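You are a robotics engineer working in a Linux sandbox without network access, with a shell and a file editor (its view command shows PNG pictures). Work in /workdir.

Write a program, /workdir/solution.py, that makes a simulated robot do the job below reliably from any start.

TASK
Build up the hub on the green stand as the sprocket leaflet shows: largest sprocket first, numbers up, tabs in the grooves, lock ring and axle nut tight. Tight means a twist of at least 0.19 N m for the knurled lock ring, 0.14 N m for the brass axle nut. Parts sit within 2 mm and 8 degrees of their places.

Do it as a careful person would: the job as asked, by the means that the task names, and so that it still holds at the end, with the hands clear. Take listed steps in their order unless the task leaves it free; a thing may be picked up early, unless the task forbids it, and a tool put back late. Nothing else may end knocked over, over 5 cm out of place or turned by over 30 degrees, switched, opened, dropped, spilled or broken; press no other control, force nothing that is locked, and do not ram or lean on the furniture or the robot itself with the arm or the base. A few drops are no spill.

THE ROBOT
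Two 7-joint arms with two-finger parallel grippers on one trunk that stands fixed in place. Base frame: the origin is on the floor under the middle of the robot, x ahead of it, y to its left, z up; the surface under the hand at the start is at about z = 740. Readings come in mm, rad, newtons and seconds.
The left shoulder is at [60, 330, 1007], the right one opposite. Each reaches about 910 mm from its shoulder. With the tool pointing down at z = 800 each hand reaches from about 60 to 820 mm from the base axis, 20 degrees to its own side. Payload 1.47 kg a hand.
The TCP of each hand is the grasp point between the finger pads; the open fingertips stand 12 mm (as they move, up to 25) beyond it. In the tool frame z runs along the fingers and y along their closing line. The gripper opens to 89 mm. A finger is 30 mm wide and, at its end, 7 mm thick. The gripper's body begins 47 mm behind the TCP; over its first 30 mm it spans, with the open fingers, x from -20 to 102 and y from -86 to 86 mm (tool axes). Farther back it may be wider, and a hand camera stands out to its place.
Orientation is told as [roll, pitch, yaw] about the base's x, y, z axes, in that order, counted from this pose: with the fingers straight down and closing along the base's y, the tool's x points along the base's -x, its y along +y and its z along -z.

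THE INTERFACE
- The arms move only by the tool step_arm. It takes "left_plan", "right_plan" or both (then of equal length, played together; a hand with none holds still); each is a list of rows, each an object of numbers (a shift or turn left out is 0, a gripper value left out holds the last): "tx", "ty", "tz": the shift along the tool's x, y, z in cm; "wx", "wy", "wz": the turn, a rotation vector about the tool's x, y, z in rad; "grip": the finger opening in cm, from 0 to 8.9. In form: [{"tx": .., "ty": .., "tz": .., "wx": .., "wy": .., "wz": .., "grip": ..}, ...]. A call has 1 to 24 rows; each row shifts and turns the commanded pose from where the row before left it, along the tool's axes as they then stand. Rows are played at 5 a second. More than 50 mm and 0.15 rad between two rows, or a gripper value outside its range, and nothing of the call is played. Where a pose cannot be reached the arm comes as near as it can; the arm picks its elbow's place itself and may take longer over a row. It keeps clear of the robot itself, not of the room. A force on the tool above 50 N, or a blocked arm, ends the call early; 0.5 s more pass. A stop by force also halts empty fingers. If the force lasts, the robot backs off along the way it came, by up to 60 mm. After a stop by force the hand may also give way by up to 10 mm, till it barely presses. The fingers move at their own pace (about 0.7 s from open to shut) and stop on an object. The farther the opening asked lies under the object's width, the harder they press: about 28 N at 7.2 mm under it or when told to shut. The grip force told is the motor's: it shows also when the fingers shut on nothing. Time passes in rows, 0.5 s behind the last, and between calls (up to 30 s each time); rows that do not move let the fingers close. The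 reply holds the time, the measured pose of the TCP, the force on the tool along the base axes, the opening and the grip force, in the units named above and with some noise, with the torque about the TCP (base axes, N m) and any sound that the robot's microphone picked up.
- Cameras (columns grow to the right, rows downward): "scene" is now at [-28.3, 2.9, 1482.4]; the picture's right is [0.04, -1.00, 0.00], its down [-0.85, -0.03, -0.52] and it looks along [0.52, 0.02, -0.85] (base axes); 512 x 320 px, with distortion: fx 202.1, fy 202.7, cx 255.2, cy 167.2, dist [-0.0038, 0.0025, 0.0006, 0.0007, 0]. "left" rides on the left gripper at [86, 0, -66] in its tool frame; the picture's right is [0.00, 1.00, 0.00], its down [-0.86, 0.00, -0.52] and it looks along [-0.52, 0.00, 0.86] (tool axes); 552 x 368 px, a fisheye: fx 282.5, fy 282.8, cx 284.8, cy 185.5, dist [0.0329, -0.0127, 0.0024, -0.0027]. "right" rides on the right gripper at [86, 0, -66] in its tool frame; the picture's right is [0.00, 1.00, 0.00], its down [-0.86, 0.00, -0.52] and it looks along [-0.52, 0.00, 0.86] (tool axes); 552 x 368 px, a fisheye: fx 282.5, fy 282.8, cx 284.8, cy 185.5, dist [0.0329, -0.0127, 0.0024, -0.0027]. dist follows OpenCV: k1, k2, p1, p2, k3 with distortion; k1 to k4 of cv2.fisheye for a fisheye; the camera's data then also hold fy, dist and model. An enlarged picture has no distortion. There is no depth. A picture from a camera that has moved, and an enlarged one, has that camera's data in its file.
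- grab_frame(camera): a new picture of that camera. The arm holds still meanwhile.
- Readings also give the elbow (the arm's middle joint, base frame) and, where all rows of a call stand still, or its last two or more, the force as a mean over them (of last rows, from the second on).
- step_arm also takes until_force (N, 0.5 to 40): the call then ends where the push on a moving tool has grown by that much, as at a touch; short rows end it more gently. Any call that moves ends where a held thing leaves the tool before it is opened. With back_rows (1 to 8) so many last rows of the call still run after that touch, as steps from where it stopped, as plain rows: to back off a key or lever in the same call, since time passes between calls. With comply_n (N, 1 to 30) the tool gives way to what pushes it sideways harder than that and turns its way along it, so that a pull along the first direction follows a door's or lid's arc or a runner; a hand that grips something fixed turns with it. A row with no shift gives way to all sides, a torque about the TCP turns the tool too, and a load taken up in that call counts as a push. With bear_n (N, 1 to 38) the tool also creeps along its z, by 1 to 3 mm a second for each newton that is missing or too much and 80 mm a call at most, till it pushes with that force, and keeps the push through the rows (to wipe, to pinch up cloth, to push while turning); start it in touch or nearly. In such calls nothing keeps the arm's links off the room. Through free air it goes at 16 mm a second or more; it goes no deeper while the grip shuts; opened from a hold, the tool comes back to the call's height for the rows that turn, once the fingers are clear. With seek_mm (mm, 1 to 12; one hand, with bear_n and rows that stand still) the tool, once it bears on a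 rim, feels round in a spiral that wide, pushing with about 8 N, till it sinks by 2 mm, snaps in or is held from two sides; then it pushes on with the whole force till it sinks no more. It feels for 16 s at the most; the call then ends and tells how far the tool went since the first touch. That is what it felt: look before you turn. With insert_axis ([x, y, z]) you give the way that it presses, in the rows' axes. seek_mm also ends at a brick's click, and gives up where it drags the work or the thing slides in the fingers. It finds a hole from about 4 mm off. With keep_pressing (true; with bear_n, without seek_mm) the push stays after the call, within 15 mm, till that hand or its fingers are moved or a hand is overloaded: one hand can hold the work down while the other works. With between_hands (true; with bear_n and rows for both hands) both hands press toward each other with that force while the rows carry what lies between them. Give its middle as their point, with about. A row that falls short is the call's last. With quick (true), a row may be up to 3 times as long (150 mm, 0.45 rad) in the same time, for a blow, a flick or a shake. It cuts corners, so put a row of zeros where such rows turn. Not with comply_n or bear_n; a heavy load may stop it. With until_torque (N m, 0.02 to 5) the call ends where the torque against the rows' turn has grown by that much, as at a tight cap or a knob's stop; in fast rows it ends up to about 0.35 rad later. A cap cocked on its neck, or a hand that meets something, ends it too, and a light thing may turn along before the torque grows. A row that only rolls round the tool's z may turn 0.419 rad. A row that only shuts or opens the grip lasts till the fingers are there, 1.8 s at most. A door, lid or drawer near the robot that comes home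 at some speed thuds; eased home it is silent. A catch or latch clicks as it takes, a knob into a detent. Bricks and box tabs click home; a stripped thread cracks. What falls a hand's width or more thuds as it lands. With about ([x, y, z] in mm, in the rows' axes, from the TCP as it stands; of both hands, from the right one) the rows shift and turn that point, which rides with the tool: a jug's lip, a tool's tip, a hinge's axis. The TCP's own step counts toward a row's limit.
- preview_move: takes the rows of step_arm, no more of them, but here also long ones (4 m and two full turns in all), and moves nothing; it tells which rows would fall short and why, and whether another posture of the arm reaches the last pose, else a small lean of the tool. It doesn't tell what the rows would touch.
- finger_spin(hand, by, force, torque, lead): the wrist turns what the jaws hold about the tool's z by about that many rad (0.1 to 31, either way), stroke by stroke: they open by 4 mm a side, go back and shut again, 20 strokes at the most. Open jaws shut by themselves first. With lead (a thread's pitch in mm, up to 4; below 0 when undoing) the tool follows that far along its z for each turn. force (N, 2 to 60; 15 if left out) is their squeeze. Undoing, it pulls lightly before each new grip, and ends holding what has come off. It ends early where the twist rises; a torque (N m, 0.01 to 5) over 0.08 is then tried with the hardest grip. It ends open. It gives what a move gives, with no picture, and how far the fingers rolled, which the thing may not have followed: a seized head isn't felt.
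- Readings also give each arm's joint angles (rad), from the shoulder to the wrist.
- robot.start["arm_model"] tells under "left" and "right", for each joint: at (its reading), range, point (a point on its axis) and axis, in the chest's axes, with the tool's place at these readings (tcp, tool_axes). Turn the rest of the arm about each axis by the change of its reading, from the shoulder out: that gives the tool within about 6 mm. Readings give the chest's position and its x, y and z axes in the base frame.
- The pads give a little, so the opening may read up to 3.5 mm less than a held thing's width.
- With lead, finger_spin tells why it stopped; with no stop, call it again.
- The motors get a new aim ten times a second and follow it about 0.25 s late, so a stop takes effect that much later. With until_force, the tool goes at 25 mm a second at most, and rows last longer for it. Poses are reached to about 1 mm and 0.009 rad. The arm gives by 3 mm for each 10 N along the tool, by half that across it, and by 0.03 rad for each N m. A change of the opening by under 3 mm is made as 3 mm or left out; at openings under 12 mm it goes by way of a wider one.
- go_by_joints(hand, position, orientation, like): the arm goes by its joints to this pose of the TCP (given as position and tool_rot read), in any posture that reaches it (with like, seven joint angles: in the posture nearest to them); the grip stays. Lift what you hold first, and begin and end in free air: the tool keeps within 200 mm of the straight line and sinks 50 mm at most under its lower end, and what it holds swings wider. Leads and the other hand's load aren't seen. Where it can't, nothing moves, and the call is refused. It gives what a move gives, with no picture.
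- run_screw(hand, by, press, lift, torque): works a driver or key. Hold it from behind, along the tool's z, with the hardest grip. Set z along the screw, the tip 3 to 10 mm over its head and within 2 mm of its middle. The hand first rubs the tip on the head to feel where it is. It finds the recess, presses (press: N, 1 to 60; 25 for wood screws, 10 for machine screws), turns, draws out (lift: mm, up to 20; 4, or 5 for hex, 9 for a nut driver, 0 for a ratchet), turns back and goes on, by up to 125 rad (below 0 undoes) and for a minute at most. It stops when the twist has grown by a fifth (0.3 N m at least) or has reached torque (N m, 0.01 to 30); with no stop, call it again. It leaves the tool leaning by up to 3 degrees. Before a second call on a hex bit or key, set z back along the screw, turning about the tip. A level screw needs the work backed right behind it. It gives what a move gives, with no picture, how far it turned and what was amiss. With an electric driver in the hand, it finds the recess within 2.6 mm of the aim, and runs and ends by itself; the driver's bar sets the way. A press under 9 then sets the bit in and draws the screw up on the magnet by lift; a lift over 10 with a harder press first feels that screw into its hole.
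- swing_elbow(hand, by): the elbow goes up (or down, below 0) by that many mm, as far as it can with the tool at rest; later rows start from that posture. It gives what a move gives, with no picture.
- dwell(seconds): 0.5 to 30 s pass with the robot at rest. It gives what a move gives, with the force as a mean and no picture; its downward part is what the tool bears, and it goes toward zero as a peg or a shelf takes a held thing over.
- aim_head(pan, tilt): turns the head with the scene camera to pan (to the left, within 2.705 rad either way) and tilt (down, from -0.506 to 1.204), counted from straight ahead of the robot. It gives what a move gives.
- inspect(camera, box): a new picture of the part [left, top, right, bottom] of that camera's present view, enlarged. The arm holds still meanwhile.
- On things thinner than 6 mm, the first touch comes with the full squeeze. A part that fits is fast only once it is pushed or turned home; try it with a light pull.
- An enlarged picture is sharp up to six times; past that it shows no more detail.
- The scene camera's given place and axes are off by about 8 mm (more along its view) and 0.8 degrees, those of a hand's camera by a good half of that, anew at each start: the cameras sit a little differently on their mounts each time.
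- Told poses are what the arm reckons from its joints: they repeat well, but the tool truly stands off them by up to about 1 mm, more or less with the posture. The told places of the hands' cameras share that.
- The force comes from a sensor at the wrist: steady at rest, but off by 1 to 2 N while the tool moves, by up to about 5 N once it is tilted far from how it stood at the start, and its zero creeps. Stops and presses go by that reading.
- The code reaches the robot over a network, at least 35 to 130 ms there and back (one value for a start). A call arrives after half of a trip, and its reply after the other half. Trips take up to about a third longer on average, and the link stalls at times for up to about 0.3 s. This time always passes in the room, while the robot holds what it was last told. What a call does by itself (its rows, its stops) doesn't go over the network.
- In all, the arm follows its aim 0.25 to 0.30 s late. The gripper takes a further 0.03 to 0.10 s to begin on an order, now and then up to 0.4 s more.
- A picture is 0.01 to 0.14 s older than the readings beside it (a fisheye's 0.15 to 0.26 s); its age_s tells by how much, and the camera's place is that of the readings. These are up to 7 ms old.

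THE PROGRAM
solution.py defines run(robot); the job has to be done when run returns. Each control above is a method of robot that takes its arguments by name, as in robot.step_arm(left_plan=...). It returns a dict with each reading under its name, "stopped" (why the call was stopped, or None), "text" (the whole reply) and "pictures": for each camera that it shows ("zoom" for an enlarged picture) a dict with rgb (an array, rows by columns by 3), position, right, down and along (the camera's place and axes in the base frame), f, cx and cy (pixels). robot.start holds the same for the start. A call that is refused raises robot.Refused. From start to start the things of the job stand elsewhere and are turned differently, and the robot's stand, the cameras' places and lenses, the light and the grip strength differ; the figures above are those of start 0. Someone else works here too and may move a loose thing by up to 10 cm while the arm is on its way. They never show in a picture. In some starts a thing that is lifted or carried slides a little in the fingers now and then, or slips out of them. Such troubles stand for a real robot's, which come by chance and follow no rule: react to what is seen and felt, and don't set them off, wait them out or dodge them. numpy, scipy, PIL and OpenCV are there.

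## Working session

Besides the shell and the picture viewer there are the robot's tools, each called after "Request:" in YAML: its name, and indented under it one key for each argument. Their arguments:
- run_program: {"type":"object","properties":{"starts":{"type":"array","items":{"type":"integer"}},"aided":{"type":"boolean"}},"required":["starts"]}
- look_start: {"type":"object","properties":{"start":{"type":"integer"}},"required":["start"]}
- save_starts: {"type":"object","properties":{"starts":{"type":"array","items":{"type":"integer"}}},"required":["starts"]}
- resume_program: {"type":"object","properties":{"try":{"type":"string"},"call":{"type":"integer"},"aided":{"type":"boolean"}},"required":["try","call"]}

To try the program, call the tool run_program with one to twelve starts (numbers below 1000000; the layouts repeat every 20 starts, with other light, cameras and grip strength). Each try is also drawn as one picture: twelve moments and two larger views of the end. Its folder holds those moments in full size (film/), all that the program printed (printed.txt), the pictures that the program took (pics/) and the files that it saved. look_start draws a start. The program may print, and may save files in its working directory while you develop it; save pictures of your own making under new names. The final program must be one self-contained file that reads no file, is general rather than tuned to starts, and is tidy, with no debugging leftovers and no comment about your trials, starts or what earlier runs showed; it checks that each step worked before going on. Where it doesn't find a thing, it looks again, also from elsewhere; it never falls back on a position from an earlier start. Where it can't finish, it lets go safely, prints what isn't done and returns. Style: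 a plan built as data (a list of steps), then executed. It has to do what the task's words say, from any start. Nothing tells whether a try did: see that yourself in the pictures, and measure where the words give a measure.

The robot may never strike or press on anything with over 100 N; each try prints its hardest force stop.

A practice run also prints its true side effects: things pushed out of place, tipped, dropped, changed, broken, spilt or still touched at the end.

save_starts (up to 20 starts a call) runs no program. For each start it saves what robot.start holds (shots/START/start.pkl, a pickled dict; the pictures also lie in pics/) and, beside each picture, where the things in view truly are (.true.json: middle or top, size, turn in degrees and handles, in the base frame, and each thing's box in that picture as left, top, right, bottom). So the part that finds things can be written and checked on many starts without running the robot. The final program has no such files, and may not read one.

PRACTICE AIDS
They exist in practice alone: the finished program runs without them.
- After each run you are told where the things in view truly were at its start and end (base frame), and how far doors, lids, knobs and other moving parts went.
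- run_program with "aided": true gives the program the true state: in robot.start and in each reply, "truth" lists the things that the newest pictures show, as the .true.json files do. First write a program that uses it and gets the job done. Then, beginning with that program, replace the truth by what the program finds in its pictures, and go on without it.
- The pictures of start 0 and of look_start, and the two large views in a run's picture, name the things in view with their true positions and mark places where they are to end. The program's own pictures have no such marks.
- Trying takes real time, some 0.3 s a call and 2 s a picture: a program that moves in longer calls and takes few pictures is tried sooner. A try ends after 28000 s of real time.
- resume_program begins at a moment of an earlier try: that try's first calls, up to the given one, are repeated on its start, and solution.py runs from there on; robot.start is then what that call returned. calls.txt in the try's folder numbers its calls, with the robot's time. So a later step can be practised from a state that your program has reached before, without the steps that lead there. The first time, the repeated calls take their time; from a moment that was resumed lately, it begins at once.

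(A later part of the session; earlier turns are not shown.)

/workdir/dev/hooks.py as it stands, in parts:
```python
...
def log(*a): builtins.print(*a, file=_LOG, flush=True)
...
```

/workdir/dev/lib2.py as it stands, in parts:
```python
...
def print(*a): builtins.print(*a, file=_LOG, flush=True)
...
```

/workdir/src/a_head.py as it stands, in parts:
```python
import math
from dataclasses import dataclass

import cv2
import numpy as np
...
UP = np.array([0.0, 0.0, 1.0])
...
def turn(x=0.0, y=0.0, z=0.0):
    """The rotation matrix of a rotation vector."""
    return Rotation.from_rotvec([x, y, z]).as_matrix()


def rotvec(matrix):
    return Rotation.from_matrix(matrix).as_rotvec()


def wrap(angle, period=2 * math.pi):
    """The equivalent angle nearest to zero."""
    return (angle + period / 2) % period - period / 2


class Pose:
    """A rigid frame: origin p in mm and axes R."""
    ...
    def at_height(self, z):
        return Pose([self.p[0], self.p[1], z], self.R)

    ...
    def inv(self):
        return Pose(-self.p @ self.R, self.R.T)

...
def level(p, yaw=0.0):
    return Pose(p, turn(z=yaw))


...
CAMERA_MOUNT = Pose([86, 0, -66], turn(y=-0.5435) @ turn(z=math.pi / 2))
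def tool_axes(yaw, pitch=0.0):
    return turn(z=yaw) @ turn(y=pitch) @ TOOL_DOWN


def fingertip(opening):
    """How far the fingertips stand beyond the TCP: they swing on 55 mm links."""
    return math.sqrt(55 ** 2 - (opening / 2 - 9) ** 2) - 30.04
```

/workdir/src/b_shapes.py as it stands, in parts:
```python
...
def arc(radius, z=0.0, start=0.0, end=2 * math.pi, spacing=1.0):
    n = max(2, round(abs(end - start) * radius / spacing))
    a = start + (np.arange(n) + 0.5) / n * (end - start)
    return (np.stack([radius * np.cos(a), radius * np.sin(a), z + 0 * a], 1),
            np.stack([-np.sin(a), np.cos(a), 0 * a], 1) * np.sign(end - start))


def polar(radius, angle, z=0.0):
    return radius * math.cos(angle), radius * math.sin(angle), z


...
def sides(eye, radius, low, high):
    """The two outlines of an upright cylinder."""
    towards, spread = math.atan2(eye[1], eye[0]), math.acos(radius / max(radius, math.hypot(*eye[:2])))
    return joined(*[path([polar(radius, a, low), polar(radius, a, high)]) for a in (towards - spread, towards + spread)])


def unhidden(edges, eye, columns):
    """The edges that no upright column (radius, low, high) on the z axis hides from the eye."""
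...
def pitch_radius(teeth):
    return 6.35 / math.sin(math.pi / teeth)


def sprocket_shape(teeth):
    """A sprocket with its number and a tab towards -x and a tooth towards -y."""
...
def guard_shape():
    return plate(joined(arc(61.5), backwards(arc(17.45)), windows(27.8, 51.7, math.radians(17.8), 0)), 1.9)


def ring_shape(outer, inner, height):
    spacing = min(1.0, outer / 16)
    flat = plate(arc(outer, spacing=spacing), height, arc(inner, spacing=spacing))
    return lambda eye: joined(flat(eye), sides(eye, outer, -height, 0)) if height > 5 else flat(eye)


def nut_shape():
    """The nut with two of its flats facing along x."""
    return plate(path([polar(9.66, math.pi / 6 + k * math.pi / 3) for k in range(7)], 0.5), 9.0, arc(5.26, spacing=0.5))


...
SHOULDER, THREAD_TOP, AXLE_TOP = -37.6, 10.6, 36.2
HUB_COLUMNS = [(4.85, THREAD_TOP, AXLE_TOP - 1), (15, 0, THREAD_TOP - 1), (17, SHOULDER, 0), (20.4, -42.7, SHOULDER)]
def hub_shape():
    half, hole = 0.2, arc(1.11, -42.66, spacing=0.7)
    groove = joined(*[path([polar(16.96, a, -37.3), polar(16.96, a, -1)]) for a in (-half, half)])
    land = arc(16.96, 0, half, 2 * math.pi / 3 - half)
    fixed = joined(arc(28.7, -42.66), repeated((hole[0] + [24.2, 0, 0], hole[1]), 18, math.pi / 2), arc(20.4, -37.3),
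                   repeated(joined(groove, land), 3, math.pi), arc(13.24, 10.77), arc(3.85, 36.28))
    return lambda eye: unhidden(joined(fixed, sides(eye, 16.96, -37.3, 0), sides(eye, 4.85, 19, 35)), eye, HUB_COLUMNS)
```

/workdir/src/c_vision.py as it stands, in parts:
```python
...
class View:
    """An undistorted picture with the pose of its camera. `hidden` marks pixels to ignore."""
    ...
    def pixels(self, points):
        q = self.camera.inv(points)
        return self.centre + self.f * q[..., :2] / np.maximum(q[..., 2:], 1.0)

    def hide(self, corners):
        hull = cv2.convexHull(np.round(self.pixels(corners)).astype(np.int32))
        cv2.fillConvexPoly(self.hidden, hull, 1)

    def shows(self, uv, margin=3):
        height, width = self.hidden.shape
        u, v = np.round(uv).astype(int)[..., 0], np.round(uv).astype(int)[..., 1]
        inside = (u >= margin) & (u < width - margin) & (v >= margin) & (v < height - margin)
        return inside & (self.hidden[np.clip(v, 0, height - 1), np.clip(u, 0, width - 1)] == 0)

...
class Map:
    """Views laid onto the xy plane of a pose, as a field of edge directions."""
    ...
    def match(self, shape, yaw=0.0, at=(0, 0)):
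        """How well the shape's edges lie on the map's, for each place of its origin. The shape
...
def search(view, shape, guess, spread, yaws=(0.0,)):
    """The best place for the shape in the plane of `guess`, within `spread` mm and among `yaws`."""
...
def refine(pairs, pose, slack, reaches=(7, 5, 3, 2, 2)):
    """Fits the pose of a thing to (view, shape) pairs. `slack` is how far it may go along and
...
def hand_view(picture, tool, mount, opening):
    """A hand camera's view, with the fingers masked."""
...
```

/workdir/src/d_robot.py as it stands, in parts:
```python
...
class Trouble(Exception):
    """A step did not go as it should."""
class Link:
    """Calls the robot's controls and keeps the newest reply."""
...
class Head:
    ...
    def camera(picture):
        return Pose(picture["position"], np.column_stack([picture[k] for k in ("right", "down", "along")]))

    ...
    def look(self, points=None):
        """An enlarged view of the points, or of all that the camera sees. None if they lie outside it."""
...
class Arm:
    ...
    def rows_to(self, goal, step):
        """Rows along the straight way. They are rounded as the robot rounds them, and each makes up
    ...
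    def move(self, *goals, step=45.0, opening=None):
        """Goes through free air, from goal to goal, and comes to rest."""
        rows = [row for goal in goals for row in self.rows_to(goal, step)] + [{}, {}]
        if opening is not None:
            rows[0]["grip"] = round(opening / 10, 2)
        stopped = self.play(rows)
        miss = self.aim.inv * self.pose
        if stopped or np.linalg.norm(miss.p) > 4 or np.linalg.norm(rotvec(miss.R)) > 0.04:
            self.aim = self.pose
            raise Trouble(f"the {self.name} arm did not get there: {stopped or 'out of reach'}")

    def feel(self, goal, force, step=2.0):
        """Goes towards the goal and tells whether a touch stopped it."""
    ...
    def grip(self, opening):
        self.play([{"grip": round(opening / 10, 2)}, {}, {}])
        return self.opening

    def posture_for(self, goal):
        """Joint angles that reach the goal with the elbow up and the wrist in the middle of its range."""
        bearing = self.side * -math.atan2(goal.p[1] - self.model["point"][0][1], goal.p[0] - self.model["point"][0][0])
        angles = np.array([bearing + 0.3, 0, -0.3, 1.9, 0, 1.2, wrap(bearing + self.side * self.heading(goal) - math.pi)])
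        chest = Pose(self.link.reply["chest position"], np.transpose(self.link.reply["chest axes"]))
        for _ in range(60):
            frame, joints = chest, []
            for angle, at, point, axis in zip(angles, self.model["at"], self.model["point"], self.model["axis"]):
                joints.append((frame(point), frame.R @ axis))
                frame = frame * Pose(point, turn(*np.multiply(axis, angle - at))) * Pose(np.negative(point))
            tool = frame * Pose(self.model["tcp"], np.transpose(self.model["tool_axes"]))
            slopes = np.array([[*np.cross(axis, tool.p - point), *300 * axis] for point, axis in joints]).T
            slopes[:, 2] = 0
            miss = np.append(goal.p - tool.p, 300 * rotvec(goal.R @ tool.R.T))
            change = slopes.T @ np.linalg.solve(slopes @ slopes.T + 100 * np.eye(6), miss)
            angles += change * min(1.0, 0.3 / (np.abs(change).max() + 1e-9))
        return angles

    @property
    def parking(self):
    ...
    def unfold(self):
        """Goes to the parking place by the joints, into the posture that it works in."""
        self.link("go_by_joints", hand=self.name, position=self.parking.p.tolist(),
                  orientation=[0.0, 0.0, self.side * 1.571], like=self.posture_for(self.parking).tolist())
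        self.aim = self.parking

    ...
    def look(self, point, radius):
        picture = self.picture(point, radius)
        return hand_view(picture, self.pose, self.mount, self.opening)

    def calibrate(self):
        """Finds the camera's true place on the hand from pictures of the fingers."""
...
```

```bash
cd /workdir; git init -q 2>/dev/null; cat > src/e_parts.py <<'E'


# ---------------------------------------------------------------- the parts and how to hold them

@dataclass(frozen=True)
class Grasp:
    tool: Pose      # in the part's frame
    width: float
    lean: float     # the tool's pitch, where it is free to choose; the hand comes in along it

    @property
    def opening(self):
        return min(89.0, self.width + 6)


def upright_grasp(yaw, width, depth, offset=(0, 0)):
    """Fingers straight down, their tips `depth` under the part's top."""
    axes = tool_axes(yaw)
    return Grasp(Pose(-axes @ [*offset, fingertip(width) - depth], axes), width, 0.0)


def corner_grasp(yaw, pitch, width, depth, inset=0.0, lean=0.0):
    """Fingers leaning, their lowest corners `depth` under the part's top."""
    axes = tool_axes(yaw, pitch)
    corner = turn(z=yaw) @ [inset, 0, -depth]
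    return Grasp(Pose(corner - axes @ [-15, 0, fingertip(width)], axes), width, lean)


def spins(count, first=0.0):
    return [first + 2 * math.pi * k / count for k in range(count)]


def sprocket_grasps(teeth):
    tip, half = pitch_radius(teeth) + 2.25, math.pi / teeth
    pair = tip * math.cos(half) + 0.83 * math.sin(half)
    if teeth > 21:      # wider than the jaws: by the middle, through two windows
        return [corner_grasp(yaw, math.pi / 4, 47.0, 7) for yaw in spins(6)]
    if teeth == 21:     # just too wide: by two teeth off the middle
        return [upright_grasp(yaw, 84.0, 4, (-24, 0)) for yaw in spins(teeth, math.pi / 2)]
    if teeth % 2 == 0:  # two teeth on each pad
        return [upright_grasp(yaw, 2 * pair, 4) for yaw in spins(teeth, half)]
    return [upright_grasp(yaw, tip + pair, 4, (0, (-1) ** k * (pair - tip) / 2))  # one tooth against two
            for k, yaw in enumerate(spins(2 * teeth, math.pi))]


@dataclass(frozen=True, eq=False)
class Kind:
    name: str
    shape: Callable
    radius: float
    height: float
    perch: float                # its top over the board while it sits on its peg
    grasps: list
    corners: int = 0            # how often its outline repeats; 0 if it is round
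    keyed: bool = False         # it has tabs
    face: tuple = (0, 0)        # the radii between which its colour is judged
    tint: Callable = None       # of (lighter, redder, yellower) than its surroundings: 0 to 1


def ramp(value, none, full):
    return np.clip((value - none) / (full - none), 0, 1)


GUARD = Kind("spoke guard", guard_shape(), 61.5, 2, 14, corners=6,
             grasps=[corner_grasp(yaw, math.pi / 4, 55.6, 7) for yaw in spins(6, math.pi / 6)])
SPROCKETS = [Kind(f"{teeth}-tooth sprocket", sprocket_shape(teeth), pitch_radius(teeth) + 2.25, 2, 14,
                  sprocket_grasps(teeth), corners=teeth, keyed=True) for teeth in (28, 24, 21, 19, 17, 15, 13, 12)]
SPACER = Kind("spacer ring", ring_shape(21.0, 17.5, 2.3), 21, 3, 13, [upright_grasp(yaw, 41.7, 4.2) for yaw in spins(24)],
              face=(18, 20.5), tint=lambda lighter, redder, yellower: ramp(redder, 0.1, 0.3))
LOCK_RING = Kind("lock ring", ring_shape(20.87, 14.72, 8.6), 21, 9, 17, [upright_grasp(yaw, 41.7, 7) for yaw in spins(24)],
                 face=(15.5, 20), tint=lambda lighter, redder, yellower: ramp(yellower, 0, -0.15))
SLEEVE = Kind("sleeve", ring_shape(9, 5.3, 12), 9, 12, 20,
              [upright_grasp(yaw, 18, 8.5) for yaw in spins(24)]
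              + [corner_grasp(yaw, pitch, 18, 10.5, 4, pitch) for pitch in (0.25, 0.45, 0.65) for yaw in spins(24)],
              face=(5.8, 8.2), tint=lambda lighter, redder, yellower: ramp(yellower, 0.02, -0.12))
NUT = Kind("axle nut", nut_shape(), 9.7, 9, 17, [upright_grasp(yaw, 16.8, 7) for yaw in spins(6, math.pi / 2)], corners=6,
           face=(5.8, 8.0), tint=lambda lighter, redder, yellower: ramp(yellower, 0.02, 0.15))


@dataclass(frozen=True)
class Step:
    kind: Kind
    mouth: float        # the height on the hub at which its bore has to find the shaft
    seat: float         # the height of its underside when it is home
    torque: float = 0   # N m, for the parts that are screwed on


def build_plan():
    """The leaflet's steps."""
    stack = [GUARD, SPROCKETS[0]]
    for sprocket in SPROCKETS[1:]:
        stack += [SPACER, sprocket]
    plan, height = [], SHOULDER
    for kind in stack:
        plan.append(Step(kind, 0.0, height))
        height += kind.height
    return plan + [Step(LOCK_RING, THREAD_TOP, height, torque=0.28),
                   Step(SLEEVE, AXLE_TOP, THREAD_TOP),
                   Step(NUT, AXLE_TOP, THREAD_TOP + SLEEVE.height, torque=0.2)]


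# ---------------------------------------------------------------- room for the hand

def block(xs, ys, zs):
    return np.stack(np.meshgrid(*[np.linspace(a, b, 2 + int(abs(b - a) / 9)) for a, b in (xs, ys, zs)]), -1).reshape(-1, 3)


def hand_points(opening):
    """Points that fill the hand, in the tool frame."""
    y, tip = opening / 2, fingertip(opening)
    knuckle = np.array([0, 55 + 0.37 * opening, -36 - 0.38 * opening])
    link = np.linspace([0, y + 16, tip - 42], knuckle, 7)
    finger = np.vstack([block((-15, 15), (y, y + 7), (tip - 40, tip)), block((-10, 10), (y + 7, y + 14), (tip - 42, tip - 10)),
                        link + [7, 0, 0], link - [7, 0, 0], block((-7, 7), (knuckle[1],) * 2, (knuckle[2] - 20, knuckle[2]))])
    body = [block((-21 - 0.16 * back, 31 + 0.07 * back), (-53, 53), (-47 - back,) * 2) for back in range(0, 161, 16)]
    return np.vstack([finger, finger * [1, -1, 1], *body,
                      block((-59, -34), (-18, 18), (-124, -83)), block((82, 114), (-15, 15), (-102, -66))])


def clearance(points, columns):
    """The least distance from the points to upright columns (x, y, radius, low, high)."""
    x, y, radius, low, high = np.array(columns).T[:, :, None]
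    beside = np.hypot(points[:, 0] - x, points[:, 1] - y) - radius
    beyond = np.maximum(low - points[:, 2], points[:, 2] - high)
    return float((np.hypot(np.maximum(beside, 0), np.maximum(beyond, 0)) + np.minimum(np.maximum(beside, beyond), 0)).min())
E
cat > src/f_find.py <<'E'


# ---------------------------------------------------------------- finding the parts

BOARD, STAND_TOP = -126.6, -112.0   # in the hub's frame
BOARD_THICKNESS = 9.0


@dataclass(eq=False)
class Sighting:
    kind: Kind
    pose: Pose
    score: float


def find_stand(view):
    """The middle of the green stand's top, or None."""
    chart = Map([view], level([500, 0, 762]), (330, 520), 2.0)
    red, green, blue = np.log(cv2.GaussianBlur(chart.rgb, (0, 0), 1.0) + 12).transpose(2, 0, 1)
    mask = ((green - red > 0.15) & (green - blue > 0.08)).astype(np.uint8)
    best, stand = 45.0, None
    for contour in cv2.findContours(cv2.morphologyEx(mask, cv2.MORPH_CLOSE, np.ones((5, 5))), cv2.RETR_EXTERNAL, cv2.CHAIN_APPROX_NONE)[0]:
        centre, size, _ = cv2.minAreaRect(contour)
        miss = np.abs(np.multiply(size, chart.cell) - 113).sum()
        if miss < best:
            best, stand = miss, chart.pose(*centre).p
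    return stand


def ring_mean(chart, image, inner, outer):
    n = int(outer / chart.cell) + 1
    radius = np.hypot(*np.meshgrid(*[np.arange(-n, n + 1) * chart.cell] * 2))
    ring = ((radius >= inner) & (radius <= outer)).astype(np.float32)
    return cv2.filter2D(image, -1, ring / ring.sum())


def outline_yaws(kind, count):
    return np.arange(count) / count * 2 * math.pi / kind.corners if kind.corners else [0.0]


def spot_parts(chart, kinds):
    """Places in the map that may hold the parts, the likeliest first. Parts on top of each other
    are allowed for, but a small part is not looked for inside a clearly seen large one."""
    tone, free, sightings = np.log(chart.rgb + 12), np.ones(chart.rgb.shape[:2], np.float32), []
    for kind in sorted(set(kinds), key=lambda k: (-k.radius, k.name == LOCK_RING.name)):
        yaws = outline_yaws(kind, 12 if kind is GUARD else 6)
        matches = np.array([chart.match(lambda eye: kind.shape(1e4 * UP), yaw) for yaw in yaws])
        scores = matches.max(0) * (0.6 + 0.4 * free)
        if kind.tint:
            colour = ring_mean(chart, tone, *kind.face) - ring_mean(chart, tone, kind.face[1] + 5, kind.face[1] + 10)
            red, green, blue = colour.transpose(2, 0, 1)
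            scores *= 0.4 + 0.6 * kind.tint(colour.mean(2), red - green, red - blue)
        for rank in range(kinds.count(kind) + 3):
            _, score, _, (column, row) = cv2.minMaxLoc(scores)
            cv2.circle(scores, (column, row), int(kind.radius / chart.cell), 0, -1)
            if score > 0.25:
                sightings.append(Sighting(kind, chart.pose(column, row, yaws[matches[:, row, column].argmax()]), score))
            if score > 0.35 and rank < kinds.count(kind):
                cv2.circle(free, (column, row), int(kind.radius / chart.cell), 0, -1)
    return sightings


def fit_part(view, kind, guess, spread, shape=None):
    """The pose of a part that lies about level near the guess, and how well it fits."""
    shape = shape or kind.shape
    pose = search(view, shape, guess, spread, outline_yaws(kind, 20 if kind is GUARD else 10))
    if kind.keyed:
        pose = search(view, shape, pose, 1.5, spins(kind.corners))
    spin = 0.05 if kind.corners else 0.0
    return refine([(view, shape)], pose, [3, 3, 2, 0.02, 0.02, spin])
E
cat > src/g_job.py <<'E'


# ---------------------------------------------------------------- the job

@dataclass
class Hold:
    arm: Arm
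    kind: Kind
    grasp: Grasp
    part: Pose      # in the tool frame
    origin: Pose    # where the part was taken from


class Job:
    def __init__(self, robot, plan):
        self.link, self.plan, self.done = Link(robot), plan, 0
        self.head = Head(self.link)
        self.arms = [Arm(self.link, "left"), Arm(self.link, "right")]
        self.hub, self.hubs, self.head_error = None, {}, np.zeros(3)
        self.sightings, self.hold, self.working = [], None, None

    # ---- getting about

    def safe_height(self, tool):
        """The tool's height at which the fingers, and what they hold, pass over the axle."""
        return self.hub.p[2] + AXLE_TOP + 14 - min((tool.R @ [x, 0, 25])[2] for x in (-15, 15))

    def travel(self, arm, goal, opening=None):
        """Up, across and down to the goal, with the other arm out of the way."""
        if self.working not in (None, arm):
            self.park()
        self.working = arm
        height = max(self.safe_height(arm.aim), self.safe_height(goal))
        arm.move(arm.aim.at_height(max(height, arm.aim.p[2])), goal.at_height(max(height, goal.p[2])), goal, opening=opening)

    def park(self):
        if self.working:
            self.travel(self.working, self.working.parking)
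        self.working = None

    # ---- the hub

    def locate_stand(self):
        for aim in (None, (0.0, 1.0), (0.5, 0.95), (-0.5, 0.95), (0.0, 0.7)):
            if aim:
                self.head.aim(*aim)
            stand = find_stand(self.head.look())
            if stand is not None:
                return stand
        raise Trouble("the green stand is not to be seen")

    def measure_hub(self, arm):
        """Measures the hub as this arm reckons places, from two sides."""
        shape, pose, pairs = hub_shape(), self.hub, []
        self.travel(arm, Pose(pose.p + [0, 0, 110], tool_axes(arm.side * math.pi / 2)))
        if not self.hubs:
            view = arm.look(pose([0, 0, -15]), 80)
            fits = [refine([(view, shape)], search(view, shape, pose + dz * UP, 45, spins(72)[:24]), [4, 4, 4, 0, 0, 0.05])
                    for dz in (0, -5, 5, -10, 10)]
            pose, support = max(fits, key=lambda fit: fit[1])
            if support < 0.4:
                raise Trouble("no hub is to be seen on the stand")
            pose = level(pose.p, wrap(pose.yaw, 2 * math.pi / 3))
        for yaw in (math.pi / 2, math.pi):
            arm.move(Pose(pose.p + [0, 0, 70], tool_axes(arm.side * yaw)))
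            pairs.append((arm.look(pose([0, 0, -10]), 45), shape))
        pose, support = refine(pairs, search(*pairs[0], pose, 4), [3, 3, 3, 0, 0, 0.05])
        if support < 0.5:
            raise Trouble("the hub is not seen clearly")
        self.hub = self.hubs[arm] = pose

    def prepare(self):
        for arm in self.arms:
            arm.unfold()
        stand = self.locate_stand()
        self.hub = level(stand - STAND_TOP * UP)
        tiles = self.head_tiles()
        for arm in self.arms:
            self.travel(arm, Pose(self.hub.p + [-60, arm.side * 60, 130], tool_axes(arm.side * math.pi / 2)))
            arm.calibrate()
            self.measure_hub(arm)
        self.head_error = (stand - self.hub.p) * [1, 1, 0]
        self.survey(tiles, self.view_behind(self.arms[1]))

    # ---- finding parts

    def head_tiles(self):
        corners = [[(x + i * 260, y + j * 350, BOARD) for i in (0, 1) for j in (0, 1)] for x in (-250, -10) for y in (-500, -170, 160)]
        views = [self.head.look(self.hub(tile) + self.head_error) for tile in corners]
        return [view for view in views if view]

    def view_behind(self, arm):
        """A view of the board behind the stand, which the hub hides from the head."""
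        away = np.append(self.hub.p[:2], 0) / np.linalg.norm(self.hub.p[:2])
        self.travel(arm, Pose(self.hub.p + 60 * away + 80 * UP, tool_axes(math.pi + math.atan2(away[1], away[0]), 0.25)), opening=89)
        return arm.look(self.hub([0, 0, BOARD]) + 95 * away, 110)

    def survey(self, tiles, behind):
        kinds = [step.kind for step in self.plan[self.done:]]
        plane = self.hub * Pose([0, 0, BOARD + 13])
        for view in tiles:
            view.camera = view.camera + -self.head_error
        for view in tiles + [behind]:
            for radius, low, high in self.hub_columns()[1:]:
                view.hide(self.hub(np.vstack([arc(radius, z, spacing=6)[0] for z in (low, high)])))
        self.sightings = spot_parts(Map(tiles, plane, (240, 490), 0.7), kinds)
        self.sightings += spot_parts(Map([behind], plane * Pose([90, 0, 0]), 110, 0.5), kinds)
        for sighting in self.sightings:
            if self.hub.inv(sighting.pose.p)[0] > 165:
                sighting.score *= 0.6
        self.sightings.sort(key=lambda s: -s.score)

    def likeliest(self, kind):
        """The sighting to go for. Like parts are taken from left to right."""
        seen = [s for s in self.sightings if s.kind is kind]
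        clear = [s for s in seen if s.score > 0.8 * seen[0].score and s.score > 0.6]
        return max(clear, key=lambda s: s.pose.p[1]) if clear and kind is SPACER else next(iter(seen), None)

    def forget(self, sighting):
        self.sightings = [s for s in self.sightings
                          if s.kind is not sighting.kind or np.linalg.norm((s.pose.p - sighting.pose.p)[:2]) > s.kind.radius]

    # ---- choosing a grasp

    def hub_columns(self):
        stack = [(step.kind.radius, step.seat, step.seat + step.kind.height) for step in self.plan[:self.done]]
        return [(60, BOARD, STAND_TOP), (29, STAND_TOP, SHOULDER), (17, SHOULDER, THREAD_TOP), (5, THREAD_TOP, AXLE_TOP)] + stack

    def room(self, points, spare):
        """How far the points keep from the hub, the loose parts but `spare`, and the leaflet and
        clutter that slope up behind the board."""
        base = self.hub.p[2]
        columns = [(*self.hub.p[:2], radius, base + low, base + high) for radius, low, high in self.hub_columns()]
        columns += [(*s.pose.p[:2], s.kind.radius, 0, s.pose.p[2]) for s in self.sightings
                    if s.score > 0.45 and np.linalg.norm((s.pose.p - spare.p)[:2]) > s.kind.radius]
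        ahead, _, up = self.hub.inv(points).T
        return min(clearance(points, columns), (0.7 * (160 + up - BOARD - ahead)).min())

    @staticmethod
    def way_in(tool, grasp, distance):
        return tool + distance * (-tool.R[:, 2] if grasp.lean else UP)

    def choose_grasp(self, kind, pose, keep=None):
        """The arm and grasp that leave the most room and are the most natural."""
        options = []
        for arm in self.arms:
            for grasp in kind.grasps:
                tool = pose * grasp.tool
                heading = arm.side * arm.heading(tool)
                if not 0.6 < heading < 4.2:
                    continue
                sight = np.linspace(tool(CAMERA_MOUNT.p), pose.p + 25 * UP, 15)
                points = [self.way_in(tool, grasp, d)(hand_points(grasp.opening)) for d in (0, 8, 16, 30, 45, 60, 75, 90)]
                natural = 2.2 if tool.R[2, 0] > 0.7 else math.pi / 2
                cost = 2 * abs(heading - natural) + 8 * grasp.lean + 0.03 * max(0.0, -arm.side * pose.p[1])
                cost += 0 if arm is self.working else 10 if keep else 1
                options.append((min(self.room(np.vstack(points + [sight]), pose), 12) - cost, arm, grasp))
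        for _, arm, grasp in sorted(options, key=lambda option: -option[0]):
            if all(arm.reaches(self.way_in(pose * grasp.tool, grasp, d)) for d in (0, 100)):
                return arm, grasp
        raise Trouble(f"the {kind.name} is out of reach")

    # ---- picking

    def close_look(self, arm, kind, guess):
        """The part's pose, from a look by the hand that is above it; None if it is not there."""
        view, best = arm.look(guess.p, kind.radius + 22), (guess, 0.0)
        ray = (guess.p - view.camera.p) / (guess.p - view.camera.p)[2]
        board = self.hub.p[2] + BOARD
        for top in (guess.p[2], board + kind.perch, board + kind.height, board + kind.height - BOARD_THICKNESS):
            fit = fit_part(view, kind, guess + ray * (top - guess.p[2]), 20)
            best = max(best, fit, key=lambda f: f[1])
            if best[1] > 0.7:
                break
        note("look", kind.name, best[0].p, best[0].yaw, best[0].tilt, best[1])
        return best[0] if best[1] > 0.4 else None

    def pick(self, kind):
        sighting = self.likeliest(kind)
        if sighting is None:
            raise Trouble(f"the {kind.name} is not to be seen")
        pose = sighting.pose
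        arm, grasp = self.choose_grasp(kind, pose)
        self.travel(arm, self.way_in(pose * grasp.tool, grasp, 45), opening=min(89, grasp.opening + 20))
        pose = self.close_look(arm, kind, pose)
        self.forget(sighting)
        if pose is None:
            raise Trouble(f"the {kind.name} is not where it was seen")
        arm, grasp = self.choose_grasp(kind, pose, keep=True)
        tool = pose * grasp.tool
        arm.move(self.way_in(tool, grasp, 45), self.way_in(tool, grasp, 20), opening=grasp.opening)
        view = arm.look(pose.p, kind.radius + 6)
        pose, support = refine([(view, kind.shape)], search(view, kind.shape, pose, 4), [3, 3, 1, 0.01, 0.01, 0.05 * bool(kind.corners)])
        note("again", pose.p, pose.yaw, pose.tilt, support)
        if support < 0.35:
            raise Trouble(f"the {kind.name} is no longer where it was")
        if pose.tilt < 0.05:
            pose = level(pose.p, pose.yaw)
        tool = pose * grasp.tool
        arm.move(self.way_in(tool, grasp, 12))
        if arm.feel(tool, 3):
            arm.move(arm.aim.at_height(arm.pose.p[2] + 0.4 + fingertip(grasp.width) - fingertip(grasp.opening)))
        if abs(arm.grip(grasp.width - 8) - grasp.width + 0.5) > 2.5:
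            arm.grip(grasp.opening)
            raise Trouble(f"the fingers did not close on the {kind.name} as they should")
        self.hold = Hold(arm, kind, grasp, arm.pose.inv * pose, pose)
        if arm.feel(arm.aim + 10 * UP, 12):
            raise Trouble(f"the {kind.name} does not come free")
        arm.move(self.way_in(arm.aim, grasp, 100 if grasp.lean else 10))

    # ---- fitting

    def measure_hold(self, on_hub=False):
        """Looks how the part lies in the fingers."""
        hold, arm, kind = self.hold, self.hold.arm, self.hold.kind
        expected = arm.pose * hold.part
        view = arm.look(expected.p, kind.radius + 6)
        slack = [2, 2, 1, 0.03, 0.03, 0.05 * bool(kind.corners)]
        pose, support = refine([(view, kind.shape)], expected, slack)
        change = expected.inv * pose
        note("held", change.p, rotvec(change.R) * 57.3, support)
        if support < 0.35:
            raise Trouble(f"the {kind.name} is not seen in the fingers")
        hold.part = arm.pose.inv * pose

    def over_hub(self, height, shift=(0, 0), spin=0.0):
        """The tool's pose that has the held part on the hub's axis, its underside at this height."""
        hold, hub = self.hold, self.hubs[self.hold.arm]
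        yaw = (hub.inv * hold.origin).yaw
        if hold.kind.keyed:
            yaw -= wrap(yaw, 2 * math.pi / 3)
        return hub * level([*shift, height + hold.kind.height], yaw + spin) * hold.part.inv

    def underside(self):
        """Where the middle of the held part's underside is, in the hub's frame."""
        arm = self.hold.arm
        return (self.hubs[arm].inv * arm.pose * self.hold.part)([0, 0, -self.hold.kind.height])

    def enter(self, step):
        """Brings the held part down over its shaft, pecking round the mouth if it does not go on."""
        arm = self.hold.arm
        self.travel(arm, self.over_hub(AXLE_TOP + 6))
        self.measure_hold()
        above = max(step.mouth, THREAD_TOP) + 2.5
        arm.move(self.over_hub(AXLE_TOP + 6), self.over_hub(above), step=15)
        pecks = [(0, 0, 0)] + [polar(0.6, a, 0) for a in spins(6)] + [polar(1.2, a, 0) for a in spins(10)]
        for x, y, spin in pecks:
            if x or y:
                arm.move(self.over_hub(self.underside()[2] + 1.5), self.over_hub(self.underside()[2] + 1.5, (x, y), spin))
            touched = arm.feel(self.over_hub(max(step.seat - 1, step.mouth - 5), (x, y), spin), 5, step=1.5)
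            note("peck", x, y, touched, self.underside())
            if self.underside()[2] < step.mouth - 1.0:
                return
        raise Trouble(f"the {step.kind.name} does not go onto the hub")

    def slide_on(self, step):
        arm = self.hold.arm
        self.enter(step)
        if self.underside()[2] > step.seat + 0.5:
            arm.feel(self.over_hub(step.seat - 1, self.underside()[:2]), 5, step=3)
        note("down", self.underside(), step.seat)
        self.let_go()

    def screw_on(self, step):
        arm = self.hold.arm
        self.travel(arm, self.over_hub(AXLE_TOP + 6))
        self.measure_hold()
        arm.move(self.over_hub(AXLE_TOP + 6), self.over_hub(step.mouth + 2.5), step=15)
        arm.feel(self.over_hub(step.mouth - 6), 4, step=1)
        note("on thread", self.underside())
        for _ in range(4):
            reply = self.link("finger_spin", hand=arm.name, by=31, torque=step.torque, lead=1.0)
            note(reply["text"][:600], self.underside())
            arm.aim = arm.pose
            if reply["stopped"]:
                break
        self.let_go()

    def let_go(self):
        arm, grasp = self.hold.arm, self.hold.grasp
        self.hold = None
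        arm.grip(grasp.opening)
        arm.move(arm.aim + 45 * UP, step=20)

    def check(self, step):
        arm, kind = self.working, step.kind
        hub, top = self.hubs[arm], step.seat + kind.height
        view = arm.look(hub([0, 0, top]), kind.radius + 8)
        columns = [(radius, low - top, high - top) for radius, low, high in HUB_COLUMNS]
        shape = lambda eye: unhidden(kind.shape(eye), eye, columns)
        fits = []
        for dz in (0, 1.5, 3, 5, 8):
            start = hub * Pose([0, 0, top + dz])
            if kind.corners:
                start = search(view, shape, start, 0.8, spins(3) if kind.keyed else outline_yaws(kind, 20))
            fits.append(refine([(view, shape)], start, [0.02, 0.02, 2, 0.02, 0.02, 0.05 * bool(kind.corners)], (5, 3, 2, 2)))
        pose, support = max(fits, key=lambda fit: fit[1])
        note("seat", kind.name, (hub.inv * pose).p - [0, 0, top], pose.tilt * 57.3, (hub.inv * pose).yaw * 57.3, support)

    def carry_out(self):
        self.prepare()
        while self.done < len(self.plan):
            step = self.plan[self.done]
            note("=====", self.done, step.kind.name)
            for attempt in range(3):
                try:
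                    self.pick(step.kind)
                    break
                except Trouble as trouble:
                    note(trouble)
            (self.screw_on if step.torque else self.slide_on)(step)
            self.check(step)
            self.done += 1
        self.park()


def run(robot):
    Job(robot, build_plan()).carry_out()
E
python3 - <<'E'
s=open('/workdir/src/a_head.py').read()
s=s.replace("from dataclasses import dataclass\n","from dataclasses import dataclass\nfrom typing import Callable\n")
open('/workdir/src/a_head.py','w').write(s)
s=open('/workdir/src/d_robot.py').read()
s=s.replace('''        """Joint angles that reach the goal with the elbow up and the wrist in the middle of its range."""''','''        """Joint angles for the goal with the elbow up, and how far they leave the tool from it."""''')
s=s.replace('''        return angles

''','''        return angles, np.linalg.norm(miss)

    def reaches(self, goal):
        angles, miss = self.posture_for(goal)
        low, high = np.transpose(self.model["range"])
        return miss < 1 and angles[3] > 0.6 and all(low + 0.25 < angles) and all(angles < high - 0.25)

''')
s=s.replace("self.posture_for(self.parking).tolist()","self.posture_for(self.parking)[0].tolist()")
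s=s.replace("for _ in range(60):","for _ in range(30):")
s=s.replace("rows = [row for goal in goals for row in self.rows_to(goal, step)] + [{}, {}]","rows = [row for goal in goals for row in self.rows_to(goal, step)] + [{}, {}]")
open('/workdir/src/d_robot.py','w').write(s)
E
cat >> dev/hooks.py <<'E'
def note(*a): log('   *', *[np.round(x, 2) if isinstance(x, (float, np.floating, np.ndarray)) else x for x in a])
_survey = Job.survey
def _surveyed(self, *a):
    _survey(self, *a); note('hub', self.hub.p, self.hub.yaw, 'head error', self.head_error, [(h.p, round(h.yaw, 3)) for h in self.hubs.values()])
    for k in dict.fromkeys(s.kind for s in self.sightings): note(k.name, *[f'{s.score:.2f}{(s.pose.p - self.hub.p)[:2].round()}' for s in self.sightings if s.kind is k])
Job.survey = _surveyed
E
cat > dev/venv.py <<'E'
import pickle,glob,sys,time,os
for _f in sorted(glob.glob('/workdir/src/[a-z]_*.py')): exec(open(_f).read())
np.set_printoptions(suppress=True, precision=2, linewidth=200)
def note(*a): print('   *', *[np.round(x, 2) if isinstance(x, (float, np.floating, np.ndarray)) else x for x in a])
def ld(s,n,run='019'): return pickle.load(open(f'/workdir/runs/{run}_start{s}/{n}.pkl','rb'))
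def draw(view,shape,pose,col=(255,0,255),scale=1,im=None):
    if im is None: im=cv2.resize(view.rgb,None,fx=scale,fy=scale,interpolation=cv2.INTER_CUBIC).copy()
    P,T=shape(pose.inv(view.camera.p)); uv=view.pixels(pose(P)); uv=uv[view.shows(uv)]
    for u,v in (uv+.5)*scale-.5: im[int(round(v)),int(round(u))]=col; im[int(round(v))-1,int(round(u))]=col
    return im
def show(ims,cols,out='/tmp/a.png',size=None):
    if size: ims=[cv2.resize(i,(size,int(size*i.shape[0]/i.shape[1])),interpolation=cv2.INTER_AREA) for i in ims]
    h=max(i.shape[0] for i in ims); w=max(i.shape[1] for i in ims); W=np.zeros((h*((len(ims)+cols-1)//cols),w*cols,3),np.uint8)
    for k,i in enumerate(ims): W[k//cols*h:k//cols*h+i.shape[0],k%cols*w:k%cols*w+i.shape[1]]=i
    cv2.imwrite(out,W[...,::-1])
STARTS=[0,1,4,5,6,8,10,12]
def mounts(): return {k:Pose(*v) for k,v in pickle.load(open('/tmp/mounts.pkl','rb')).items()}
def hv(s,n,run='019'):
    z=ld(s,n,run); return hand_view(z,Pose(*z['tcp']),MOUNTS[s,n.split('_')[0]],z['w']),z
def lv(path):
    z=pickle.load(open(path,'rb')); z['rgb']=cv2.imdecode(z['png'],1)
    if 'tool' in z:
        T=Pose(*z['tool']); v=hand_view(z,T,T.inv*Pose(*z['cam']),z['w']); v.tool=T
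    else: v=View(z,Pose(*z['cam']))
    v.z=z; return v
class FakeRobot:
    Refused=KeyError
    def __init__(s,n=0): s.start=pickle.load(open(f'/workdir/shots/{n}/start.pkl','rb'))
E
cat > /tmp/v.py <<'E'
exec(open('/workdir/dev/venv.py').read())
for s in (2,3,4,7,9,11):
    v=lv(sorted(glob.glob(f'runs/021_start{s}/h*.pkl'))[0]); print(find_stand(v)-pickle.load(open(f'runs/021_start{s}/H.pkl','rb')))
for s in range(20):
    p=pickle.load(open(f'shots/{s}/start.pkl','rb'))['pictures']['scene']; print(s,find_stand(View(p,Head.camera(p))),end='; ')
print()
for D in ([0,0,0],[100,100,0],[-50,-50,0],[100,-50,0],[-50,100,0]):
  J=Job(FakeRobot(),build_plan()); J.hub=level(np.add(D,[435,-40,875.6]))
  P=[(518,270),(522,120),(302,181),(525,-340),(308,111),(360,265),(308,41),(535,-210),(308,-123),(395,139),(315,-191),(435,-191),(318,-259),(312,-41),(330,-327),(418,-286),(408,-378),(520,-40),(325,-392)]
  J.sightings=[Sighting(st.kind,level(np.add(D,[*p,749+st.kind.perch])),.8) for st,p in zip(J.plan,P)]; out=[]
  t=time.time()
  for i,s in enumerate(list(J.sightings)):
    J.done=i; arm,g=J.choose_grasp(s.kind,s.pose); J.working=arm; T=s.pose*g.tool
    out.append(f"{s.kind.name[:2]}:{arm.name[0]}{arm.heading(T)*57.3:.0f}/{g.lean}/{J.room(T(hand_points(g.opening)),s.pose):.0f}"); J.forget(s)
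  print(D,*out,round(time.time()-t))
E
time python3 /tmp/v.py
```

```text
[-12.  -6.   7.]
[10.  0.  7.]
[-11.  -1.   7.]
[10.  8.  7.]
[-0. 30.  7.]
[ 7. 12.  7.]
0 [432. -41. 762.]; 1 [391.  61. 762.]; 2 [422.   4. 762.]; 3 [494. -39. 762.]; 4 [525.  60. 762.]; 5 [437. -89. 762.]; 6 [491. -79. 762.]; 7 [446.  18. 762.]; 8 [417.  67. 762.]; 9 [383.  40. 762.]; 10 [388. -39. 762.]; 11 [544.  22. 762.]; 12 [545. -91. 762.]; 13 [387.6   13.55 762.  ]; 14 [397.  28. 762.]; 15 [542. -28. 762.]; 16 [443. -30. 762.]; 17 [381. -39. 762.]; 18 [443. -39. 762.]; 19 [551. -30. 762.]; Traceback (most recent call last):
  File "/tmp/v.py", line 13, in <module>
    J.done=i; arm,g=J.choose_grasp(s.kind,s.pose); J.working=arm; T=s.pose*g.tool
                    ~~~~~~~~~~~~~~^^^^^^^^^^^^^^^
  File "<string>", line 161, in choose_grasp
Trouble: the spacer ring is out of reach

real	0m10.472s
user	0m8.955s
sys	0m1.708s
```

```bash
cd /workdir; cat > /tmp/v.py <<'E'
exec(open('/workdir/dev/venv.py').read())
J=Job(FakeRobot(),build_plan())
for arm,p in ((0,(302,181)),(0,(252,281)),(1,(280,-377)),(1,(275,-442)),(0,(618,370)),(0,(620,60)),(1,(625,-390))):
  a=J.arms[arm]
  for z in (780,880):
    print(p,z,*a.posture_for(Pose([*p,z],tool_axes(a.side*math.pi/2))))
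E
time python3 /tmp/v.py; grep -h "p\[" runs/019_start10/log.txt | grep -i "right" | tail -12 | cut -c1-120
```

```text
(302, 181) 780 [ 0.82 -0.21 -0.3   2.9  -0.14  0.44 -0.92] 4.3129151928838597e-13
(302, 181) 880 [ 0.84 -0.56 -0.3   2.8  -0.2   0.89 -0.86] 1.8827200608036536e-13
(252, 281) 780 [ 0.41 -0.61 -0.3   3.19 -0.32  0.57 -1.13] 3.5877951202994597e-13
(252, 281) 880 [ 0.52 -1.04 -0.3   3.03 -0.28  1.15 -1.09] 2.9771181998188195e-13
(280, -377) 780 [-0.01 -0.46 -0.3   3.1  -0.28  0.5  -1.61] 3.0105025042427444e-13
(280, -377) 880 [ 0.06 -0.87 -0.3   2.96 -0.26  1.04 -1.57] 4.961720188849948e-13
(275, -442) 780 [-0.26 -0.37 -0.3   3.04 -0.24  0.47 -1.9 ] 3.1298624385613344e-13
(275, -442) 880 [-0.2  -0.77 -0.3   2.91 -0.25  0.99 -1.85] 1.489654472531751e-13
(618, 370) 780 [ 0.2   0.57 -0.3   1.86  0.24  0.75 -1.8 ] 3.231933547529838e-13
(618, 370) 880 [ 0.19  0.4  -0.3   1.8   0.14  0.97 -1.74] 6.754353416353824e-13
(620, 60) 780 [ 0.69  0.76 -0.3   1.54  0.27  0.89 -1.28] 3.7896658231267874e-13
(620, 60) 880 [ 0.68  0.61 -0.3   1.47  0.19  1.09 -1.23] 4.3849379238724054e-13
(625, -390) 780 [ 0.16  0.59 -0.3   1.82  0.24  0.76 -1.84] 1.581580164365807e-13
(625, -390) 880 [ 0.15  0.43 -0.3   1.75  0.15  0.98 -1.77] 4.287233698573038e-13
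move right t=103.2 p[ 385.1 -191.4  813.1] e[ 0.1 -0.4  0.1] er[-0.  0. -1.] F[0.1 0.1 0.2] T[-0.01  0.02 -0.01] w=88.8 
move right t=104.8 p[ 367.7 -285.7  813.1] e[-0.3  0.3  0.1] er[-0.  0. -1.] F[0.  0.2 0.3] T[-0.02  0.01 -0.01] w=88.8 
move right t=106.7 p[ 368.  -325.9  812.5] e[-0.  -0.4  0.5] er[-2.  0. -0.] F[0.7 0.  0.3] T[-0.02  0.1   0.05] w=88.8 
move right t=108.1 p[ 367.7 -286.   812.8] e[-0.3 -0.  -0.2] er[-2. -2.  2.] F[0.  0.1 0.2] T[ 0.    0.01 -0.01] w=88.8 
move right t=109.7 p[ 362.2 -378.   812.9] e[ 0.2 -0.  -0.1] er[ 2. -2. -0.] F[0.1 0.2 0.3] T[-0.02  0.03 -0.01] w=88.8 
move right t=111.6 p[ 362.1 -417.4  812.1] e[0.1 0.1 0. ] er[-0.  3.  3.] F[ 1.2 -0.1  0.3] T[0.   0.17 0.1 ] w=88.8 gf=
move right t=113.0 p[ 361.9 -377.7  812.4] e[-0.1  0.3 -0.6] er[-1. -1. -0.] F[0.  0.  0.1] T[0.02 0.01 0.  ] w=88.8 gf=
move right t=114.6 p[ 274.9 -394.4  812.9] e[-0.1  0.6 -0.1] er[ 2. -2. -0.] F[0.  0.1 0. ] T[0. 0. 0.] w=88.8 gf=0.1  
move right t=116.5 p[ 274.7 -435.1  812.5] e[-0.3 -0.7  0.5] er[ 2.  0. -0.] F[ 0.7 -0.1  0.4] T[0.   0.09 0.06] w=88.8 
move right t=118.1 p[ 275.1 -395.   812.9] e[ 0.1 -0.  -0.1] er[-0.  0. -3.] F[ 0.  -0.1  0.2] T[ 0.03  0.   -0.01] w=88
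move right t=119.7 p[ 274.4 -394.8  999.5] e[-0.6  0.2 -0.5] er[-0. -2. -1.] F[-0.1  0.2  0.3] T[-0.02  0.    0.  ] w=88
move right t=120.9 p[ 279.9 -481.  1019.6] e[-0.1 -1.  -0.4] er[ 4.  2. -1.] F[0.1 0.2 0.1] T[-0.03  0.02 -0.01] w=88.8 
real	0m0.557s
user	0m0.657s
sys	0m0.060s
```

```bash
cd /workdir; sed -i 's/return miss < 1 and angles\[3\] > 0.6 and all(low + 0.25 < angles) and all(angles < high - 0.25)/return miss < 1 and angles[3] > 0.6 and all((low + 0.25 < angles)[4:]) and all((angles < high - 0.25)[4:])/' src/d_robot.py
cat > /tmp/v.py <<'E'
exec(open('/workdir/dev/venv.py').read())
for D in ([0,0,0],[100,100,0],[-50,-50,0],[100,-50,0],[-50,100,0]):
  J=Job(FakeRobot(),build_plan()); J.hub=level(np.add(D,[435,-40,875.6]))
  P=[(518,270),(522,120),(302,181),(525,-340),(308,111),(360,265),(308,41),(535,-210),(308,-123),(395,139),(315,-191),(435,-191),(318,-259),(312,-41),(330,-327),(418,-286),(408,-378),(520,-40),(325,-392)]
  J.sightings=[Sighting(st.kind,level(np.add(D,[*p,749+st.kind.perch if st.kind is not SLEEVE else 761])),.8) for st,p in zip(J.plan,P)]; out=[]
  t=time.time()
  for i,s in enumerate(list(J.sightings)):
    J.done=i; arm,g=J.choose_grasp(s.kind,s.pose); J.working=arm; T=s.pose*g.tool
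    out.append(f"{s.kind.name[:2]}:{arm.name[0]}{arm.heading(T)*57.3:.0f}/{g.lean}/{J.room(T(hand_points(g.opening)),s.pose):.0f}"); J.forget(s)
  print(D,*out,round(time.time()-t))
E
time python3 /tmp/v.py
```

```text
[0, 0, 0] sp:l150/0.0/45 28:l120/0.0/36 sp:l90/0.0/28 24:r-120/0.0/34 sp:l90/0.0/16 21:l90/0.0/51 sp:l90/0.0/28 19:r-85/0.0/14 sp:r-90/0.0/29 17:l85/0.0/12 sp:r-90/0.0/36 15:r-48/0.0/25 sp:r-90/0.0/33 13:r-42/0.0/13 sp:r-90/0.0/33 12:r-75/0.0/50 lo:r-90/0.0/36 sl:r-120/0.0/-1 ax:r-90/0.0/183 11
[100, 100, 0] sp:l150/0.0/45 28:l120/0.0/36 sp:l90/0.0/28 24:r-120/0.0/34 sp:l90/0.0/16 21:l90/0.0/51 sp:l90/0.0/28 19:r-85/0.0/14 sp:r-90/0.0/29 17:l85/0.0/12 sp:r-90/0.0/36 15:r-48/0.0/25 sp:r-90/0.0/33 13:l42/0.0/14 sp:r-90/0.0/33 12:r-75/0.0/50 lo:r-90/0.0/36 sl:l120/0.0/-1 ax:r-90/0.0/183 11
[-50, -50, 0] sp:l150/0.0/45 28:l120/0.0/36 sp:l90/0.0/28 24:r-120/0.0/34 sp:l90/0.0/16 21:l90/0.0/51 sp:l90/0.0/28 19:r-85/0.0/14 sp:r-90/0.0/29 17:l85/0.0/12 sp:r-90/0.0/36 15:r-48/0.0/25 sp:r-90/0.0/33 13:r-42/0.0/13 sp:r-90/0.0/33 12:r-75/0.0/50 lo:r-90/0.0/36 sl:r-120/0.0/-1 ax:r-90/0.0/183 11
[100, -50, 0] sp:l150/0.0/45 28:l120/0.0/36 sp:l90/0.0/28 24:r-120/0.0/34 sp:l90/0.0/16 21:l90/0.0/51 sp:l90/0.0/28 19:r-85/0.0/14 sp:r-90/0.0/29 17:l85/0.0/12 sp:r-90/0.0/36 15:r-48/0.0/25 sp:r-90/0.0/33 13:r-42/0.0/13 sp:r-90/0.0/33 12:r-75/0.0/50 lo:r-90/0.0/36 sl:r-120/0.0/-1 ax:r-90/0.0/183 11
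[-50, 100, 0] sp:l150/0.0/45 28:l120/0.0/36 sp:l90/0.0/28 24:r-120/0.0/34 sp:l90/0.0/16 21:l90/0.0/51 sp:l90/0.0/28 19:r-85/0.0/14 sp:r-90/0.0/29 17:l85/0.0/12 sp:r-90/0.0/36 15:r-48/0.0/25 sp:r-90/0.0/33 13:l42/0.0/14 sp:r-90/0.0/33 12:r-75/0.0/50 lo:r-90/0.0/36 sl:l120/0.0/-1 ax:r-90/0.0/183 11
real	0m55.943s
user	0m46.275s
sys	0m9.866s
```

```bash
cd /workdir; cat > /tmp/v.py <<'E'
exec(open('/workdir/dev/venv.py').read())
J=Job(FakeRobot(),build_plan()); J.hub=level([535,60,875.6]); J.done=17; arm=J.arms[0]
pose=level([620,60,761])
for pitch in (-.5,-.3,0.001,.25,.45,.65,.8):
  out=[]
  for yaw in range(15,240,15):
    g=corner_grasp(math.radians(yaw),abs(pitch),18,10.5,4,pitch)
    if pitch<0:
        ax=tool_axes(math.radians(yaw),pitch); g=Grasp(Pose(turn(z=math.radians(yaw))@[-4,0,-10.5]-ax@[15,0,fingertip(18)],ax),18,pitch)
    T=pose*g.tool; pts=np.vstack([J.way_in(T,g,d)(hand_points(24)) for d in (0,8,16,30,45,60,75,90)]); sight=np.linspace(T(CAMERA_MOUNT.p),pose.p+25*UP,15)
    out.append(f"{yaw}:{J.room(pts,pose):.0f}/{J.room(sight,pose):.0f}{'' if arm.reaches(T) and arm.reaches(J.way_in(T,g,100)) else 'X'}")
  print(pitch,*out)
E
time python3 /tmp/v.py
```

```text
-0.5 15:-13/-7 30:-16/14 45:-21/26 60:-16/29 75:-11/33 90:-1/34X 105:-1/34X 120:0/34X 135:1/31X 150:-11/19X 165:-17/11X 180:-18/9X 195:-17/11X 210:-11/19X 225:1/31
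-0.3 15:-14/-7 30:-7/14 45:-10/24 60:-8/33 75:-11/34 90:-8/34 105:-1/34 120:-3/34 135:-4/34X 150:-4/34X 165:-2/33X 180:2/31X 195:-2/33 210:-4/34 225:-4/34
0.001 15:-4/-6 30:-5/-0 45:-9/5 60:-8/21 75:-10/34 90:-8/34 105:-1/34 120:-1/34 135:-1/34 150:-0/34 165:1/34 180:1/34 195:1/34 210:-0/34 225:-1/34
0.25 15:-10/-1 30:-6/-1 45:-6/1 60:-3/12 75:-1/24 90:-8/33 105:-10/34 120:-5/34 135:-7/34 150:-1/34 165:-13/34 180:-11/34 195:-13/34 210:-1/34 225:-7/34
0.45 15:-1/0X 30:0/2X 45:0/7 60:-1/14 75:-1/21 90:-3/28 105:-11/33 120:-14/34 135:-12/34 150:-15/34 165:-13/34 180:-13/34 195:-13/34 210:-15/34 225:-12/34
0.65 15:6/12X 30:4/13X 45:2/15X 60:2/18 75:-0/21 90:-1/24 105:-10/27 120:-19/29 135:-21/31 150:-19/33 165:-18/34 180:-18/34 195:-18/34 210:-19/33 225:-21/31
0.8 15:5/23X 30:7/23X 45:5/23X 60:4/23 75:-1/23 90:-1/24 105:-4/24 120:-19/24 135:-25/24 150:-27/24 165:-24/24 180:-23/24 195:-24/24 210:-27/24 225:-25/24
real	0m4.181s
user	0m4.020s
sys	0m0.364s
```

```bash
cd /workdir; cat > dev/t1.py <<'E'
def run(robot):
    J = Job(robot, build_plan()); J.prepare()
    a = J.arms[0]
    for goal in (Pose([620, 60, 780], tool_axes(1.57)), Pose([950, 60, 780], tool_axes(1.57))):
        r = a.aim.inv * goal
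        try: log({k: v for k, v in robot.preview_move(left_plan=[dict(zip(("tx", "ty", "tz", "wx", "wy", "wz"), map(float, [*r.p / 10, *rotvec(r.R)])))]).items()})
        except Exception as e: log(e)
    J.done = 16
    for step in J.plan[16:]:
        note("=====", J.done, step.kind.name)
        try:
            J.pick(step.kind); (J.screw_on if step.torque else J.slide_on)(step); J.check(step)
        except Trouble as t: note(t)
        J.done += 1
E
cat > dev/mk.sh <<'E'
cd /workdir; cat src/[a-z]_*.py dev/hooks.py $@ > solution.py; python3 -m py_compile solution.py
E
sh dev/mk.sh dev/t1.py
```

```text
(no output)
```

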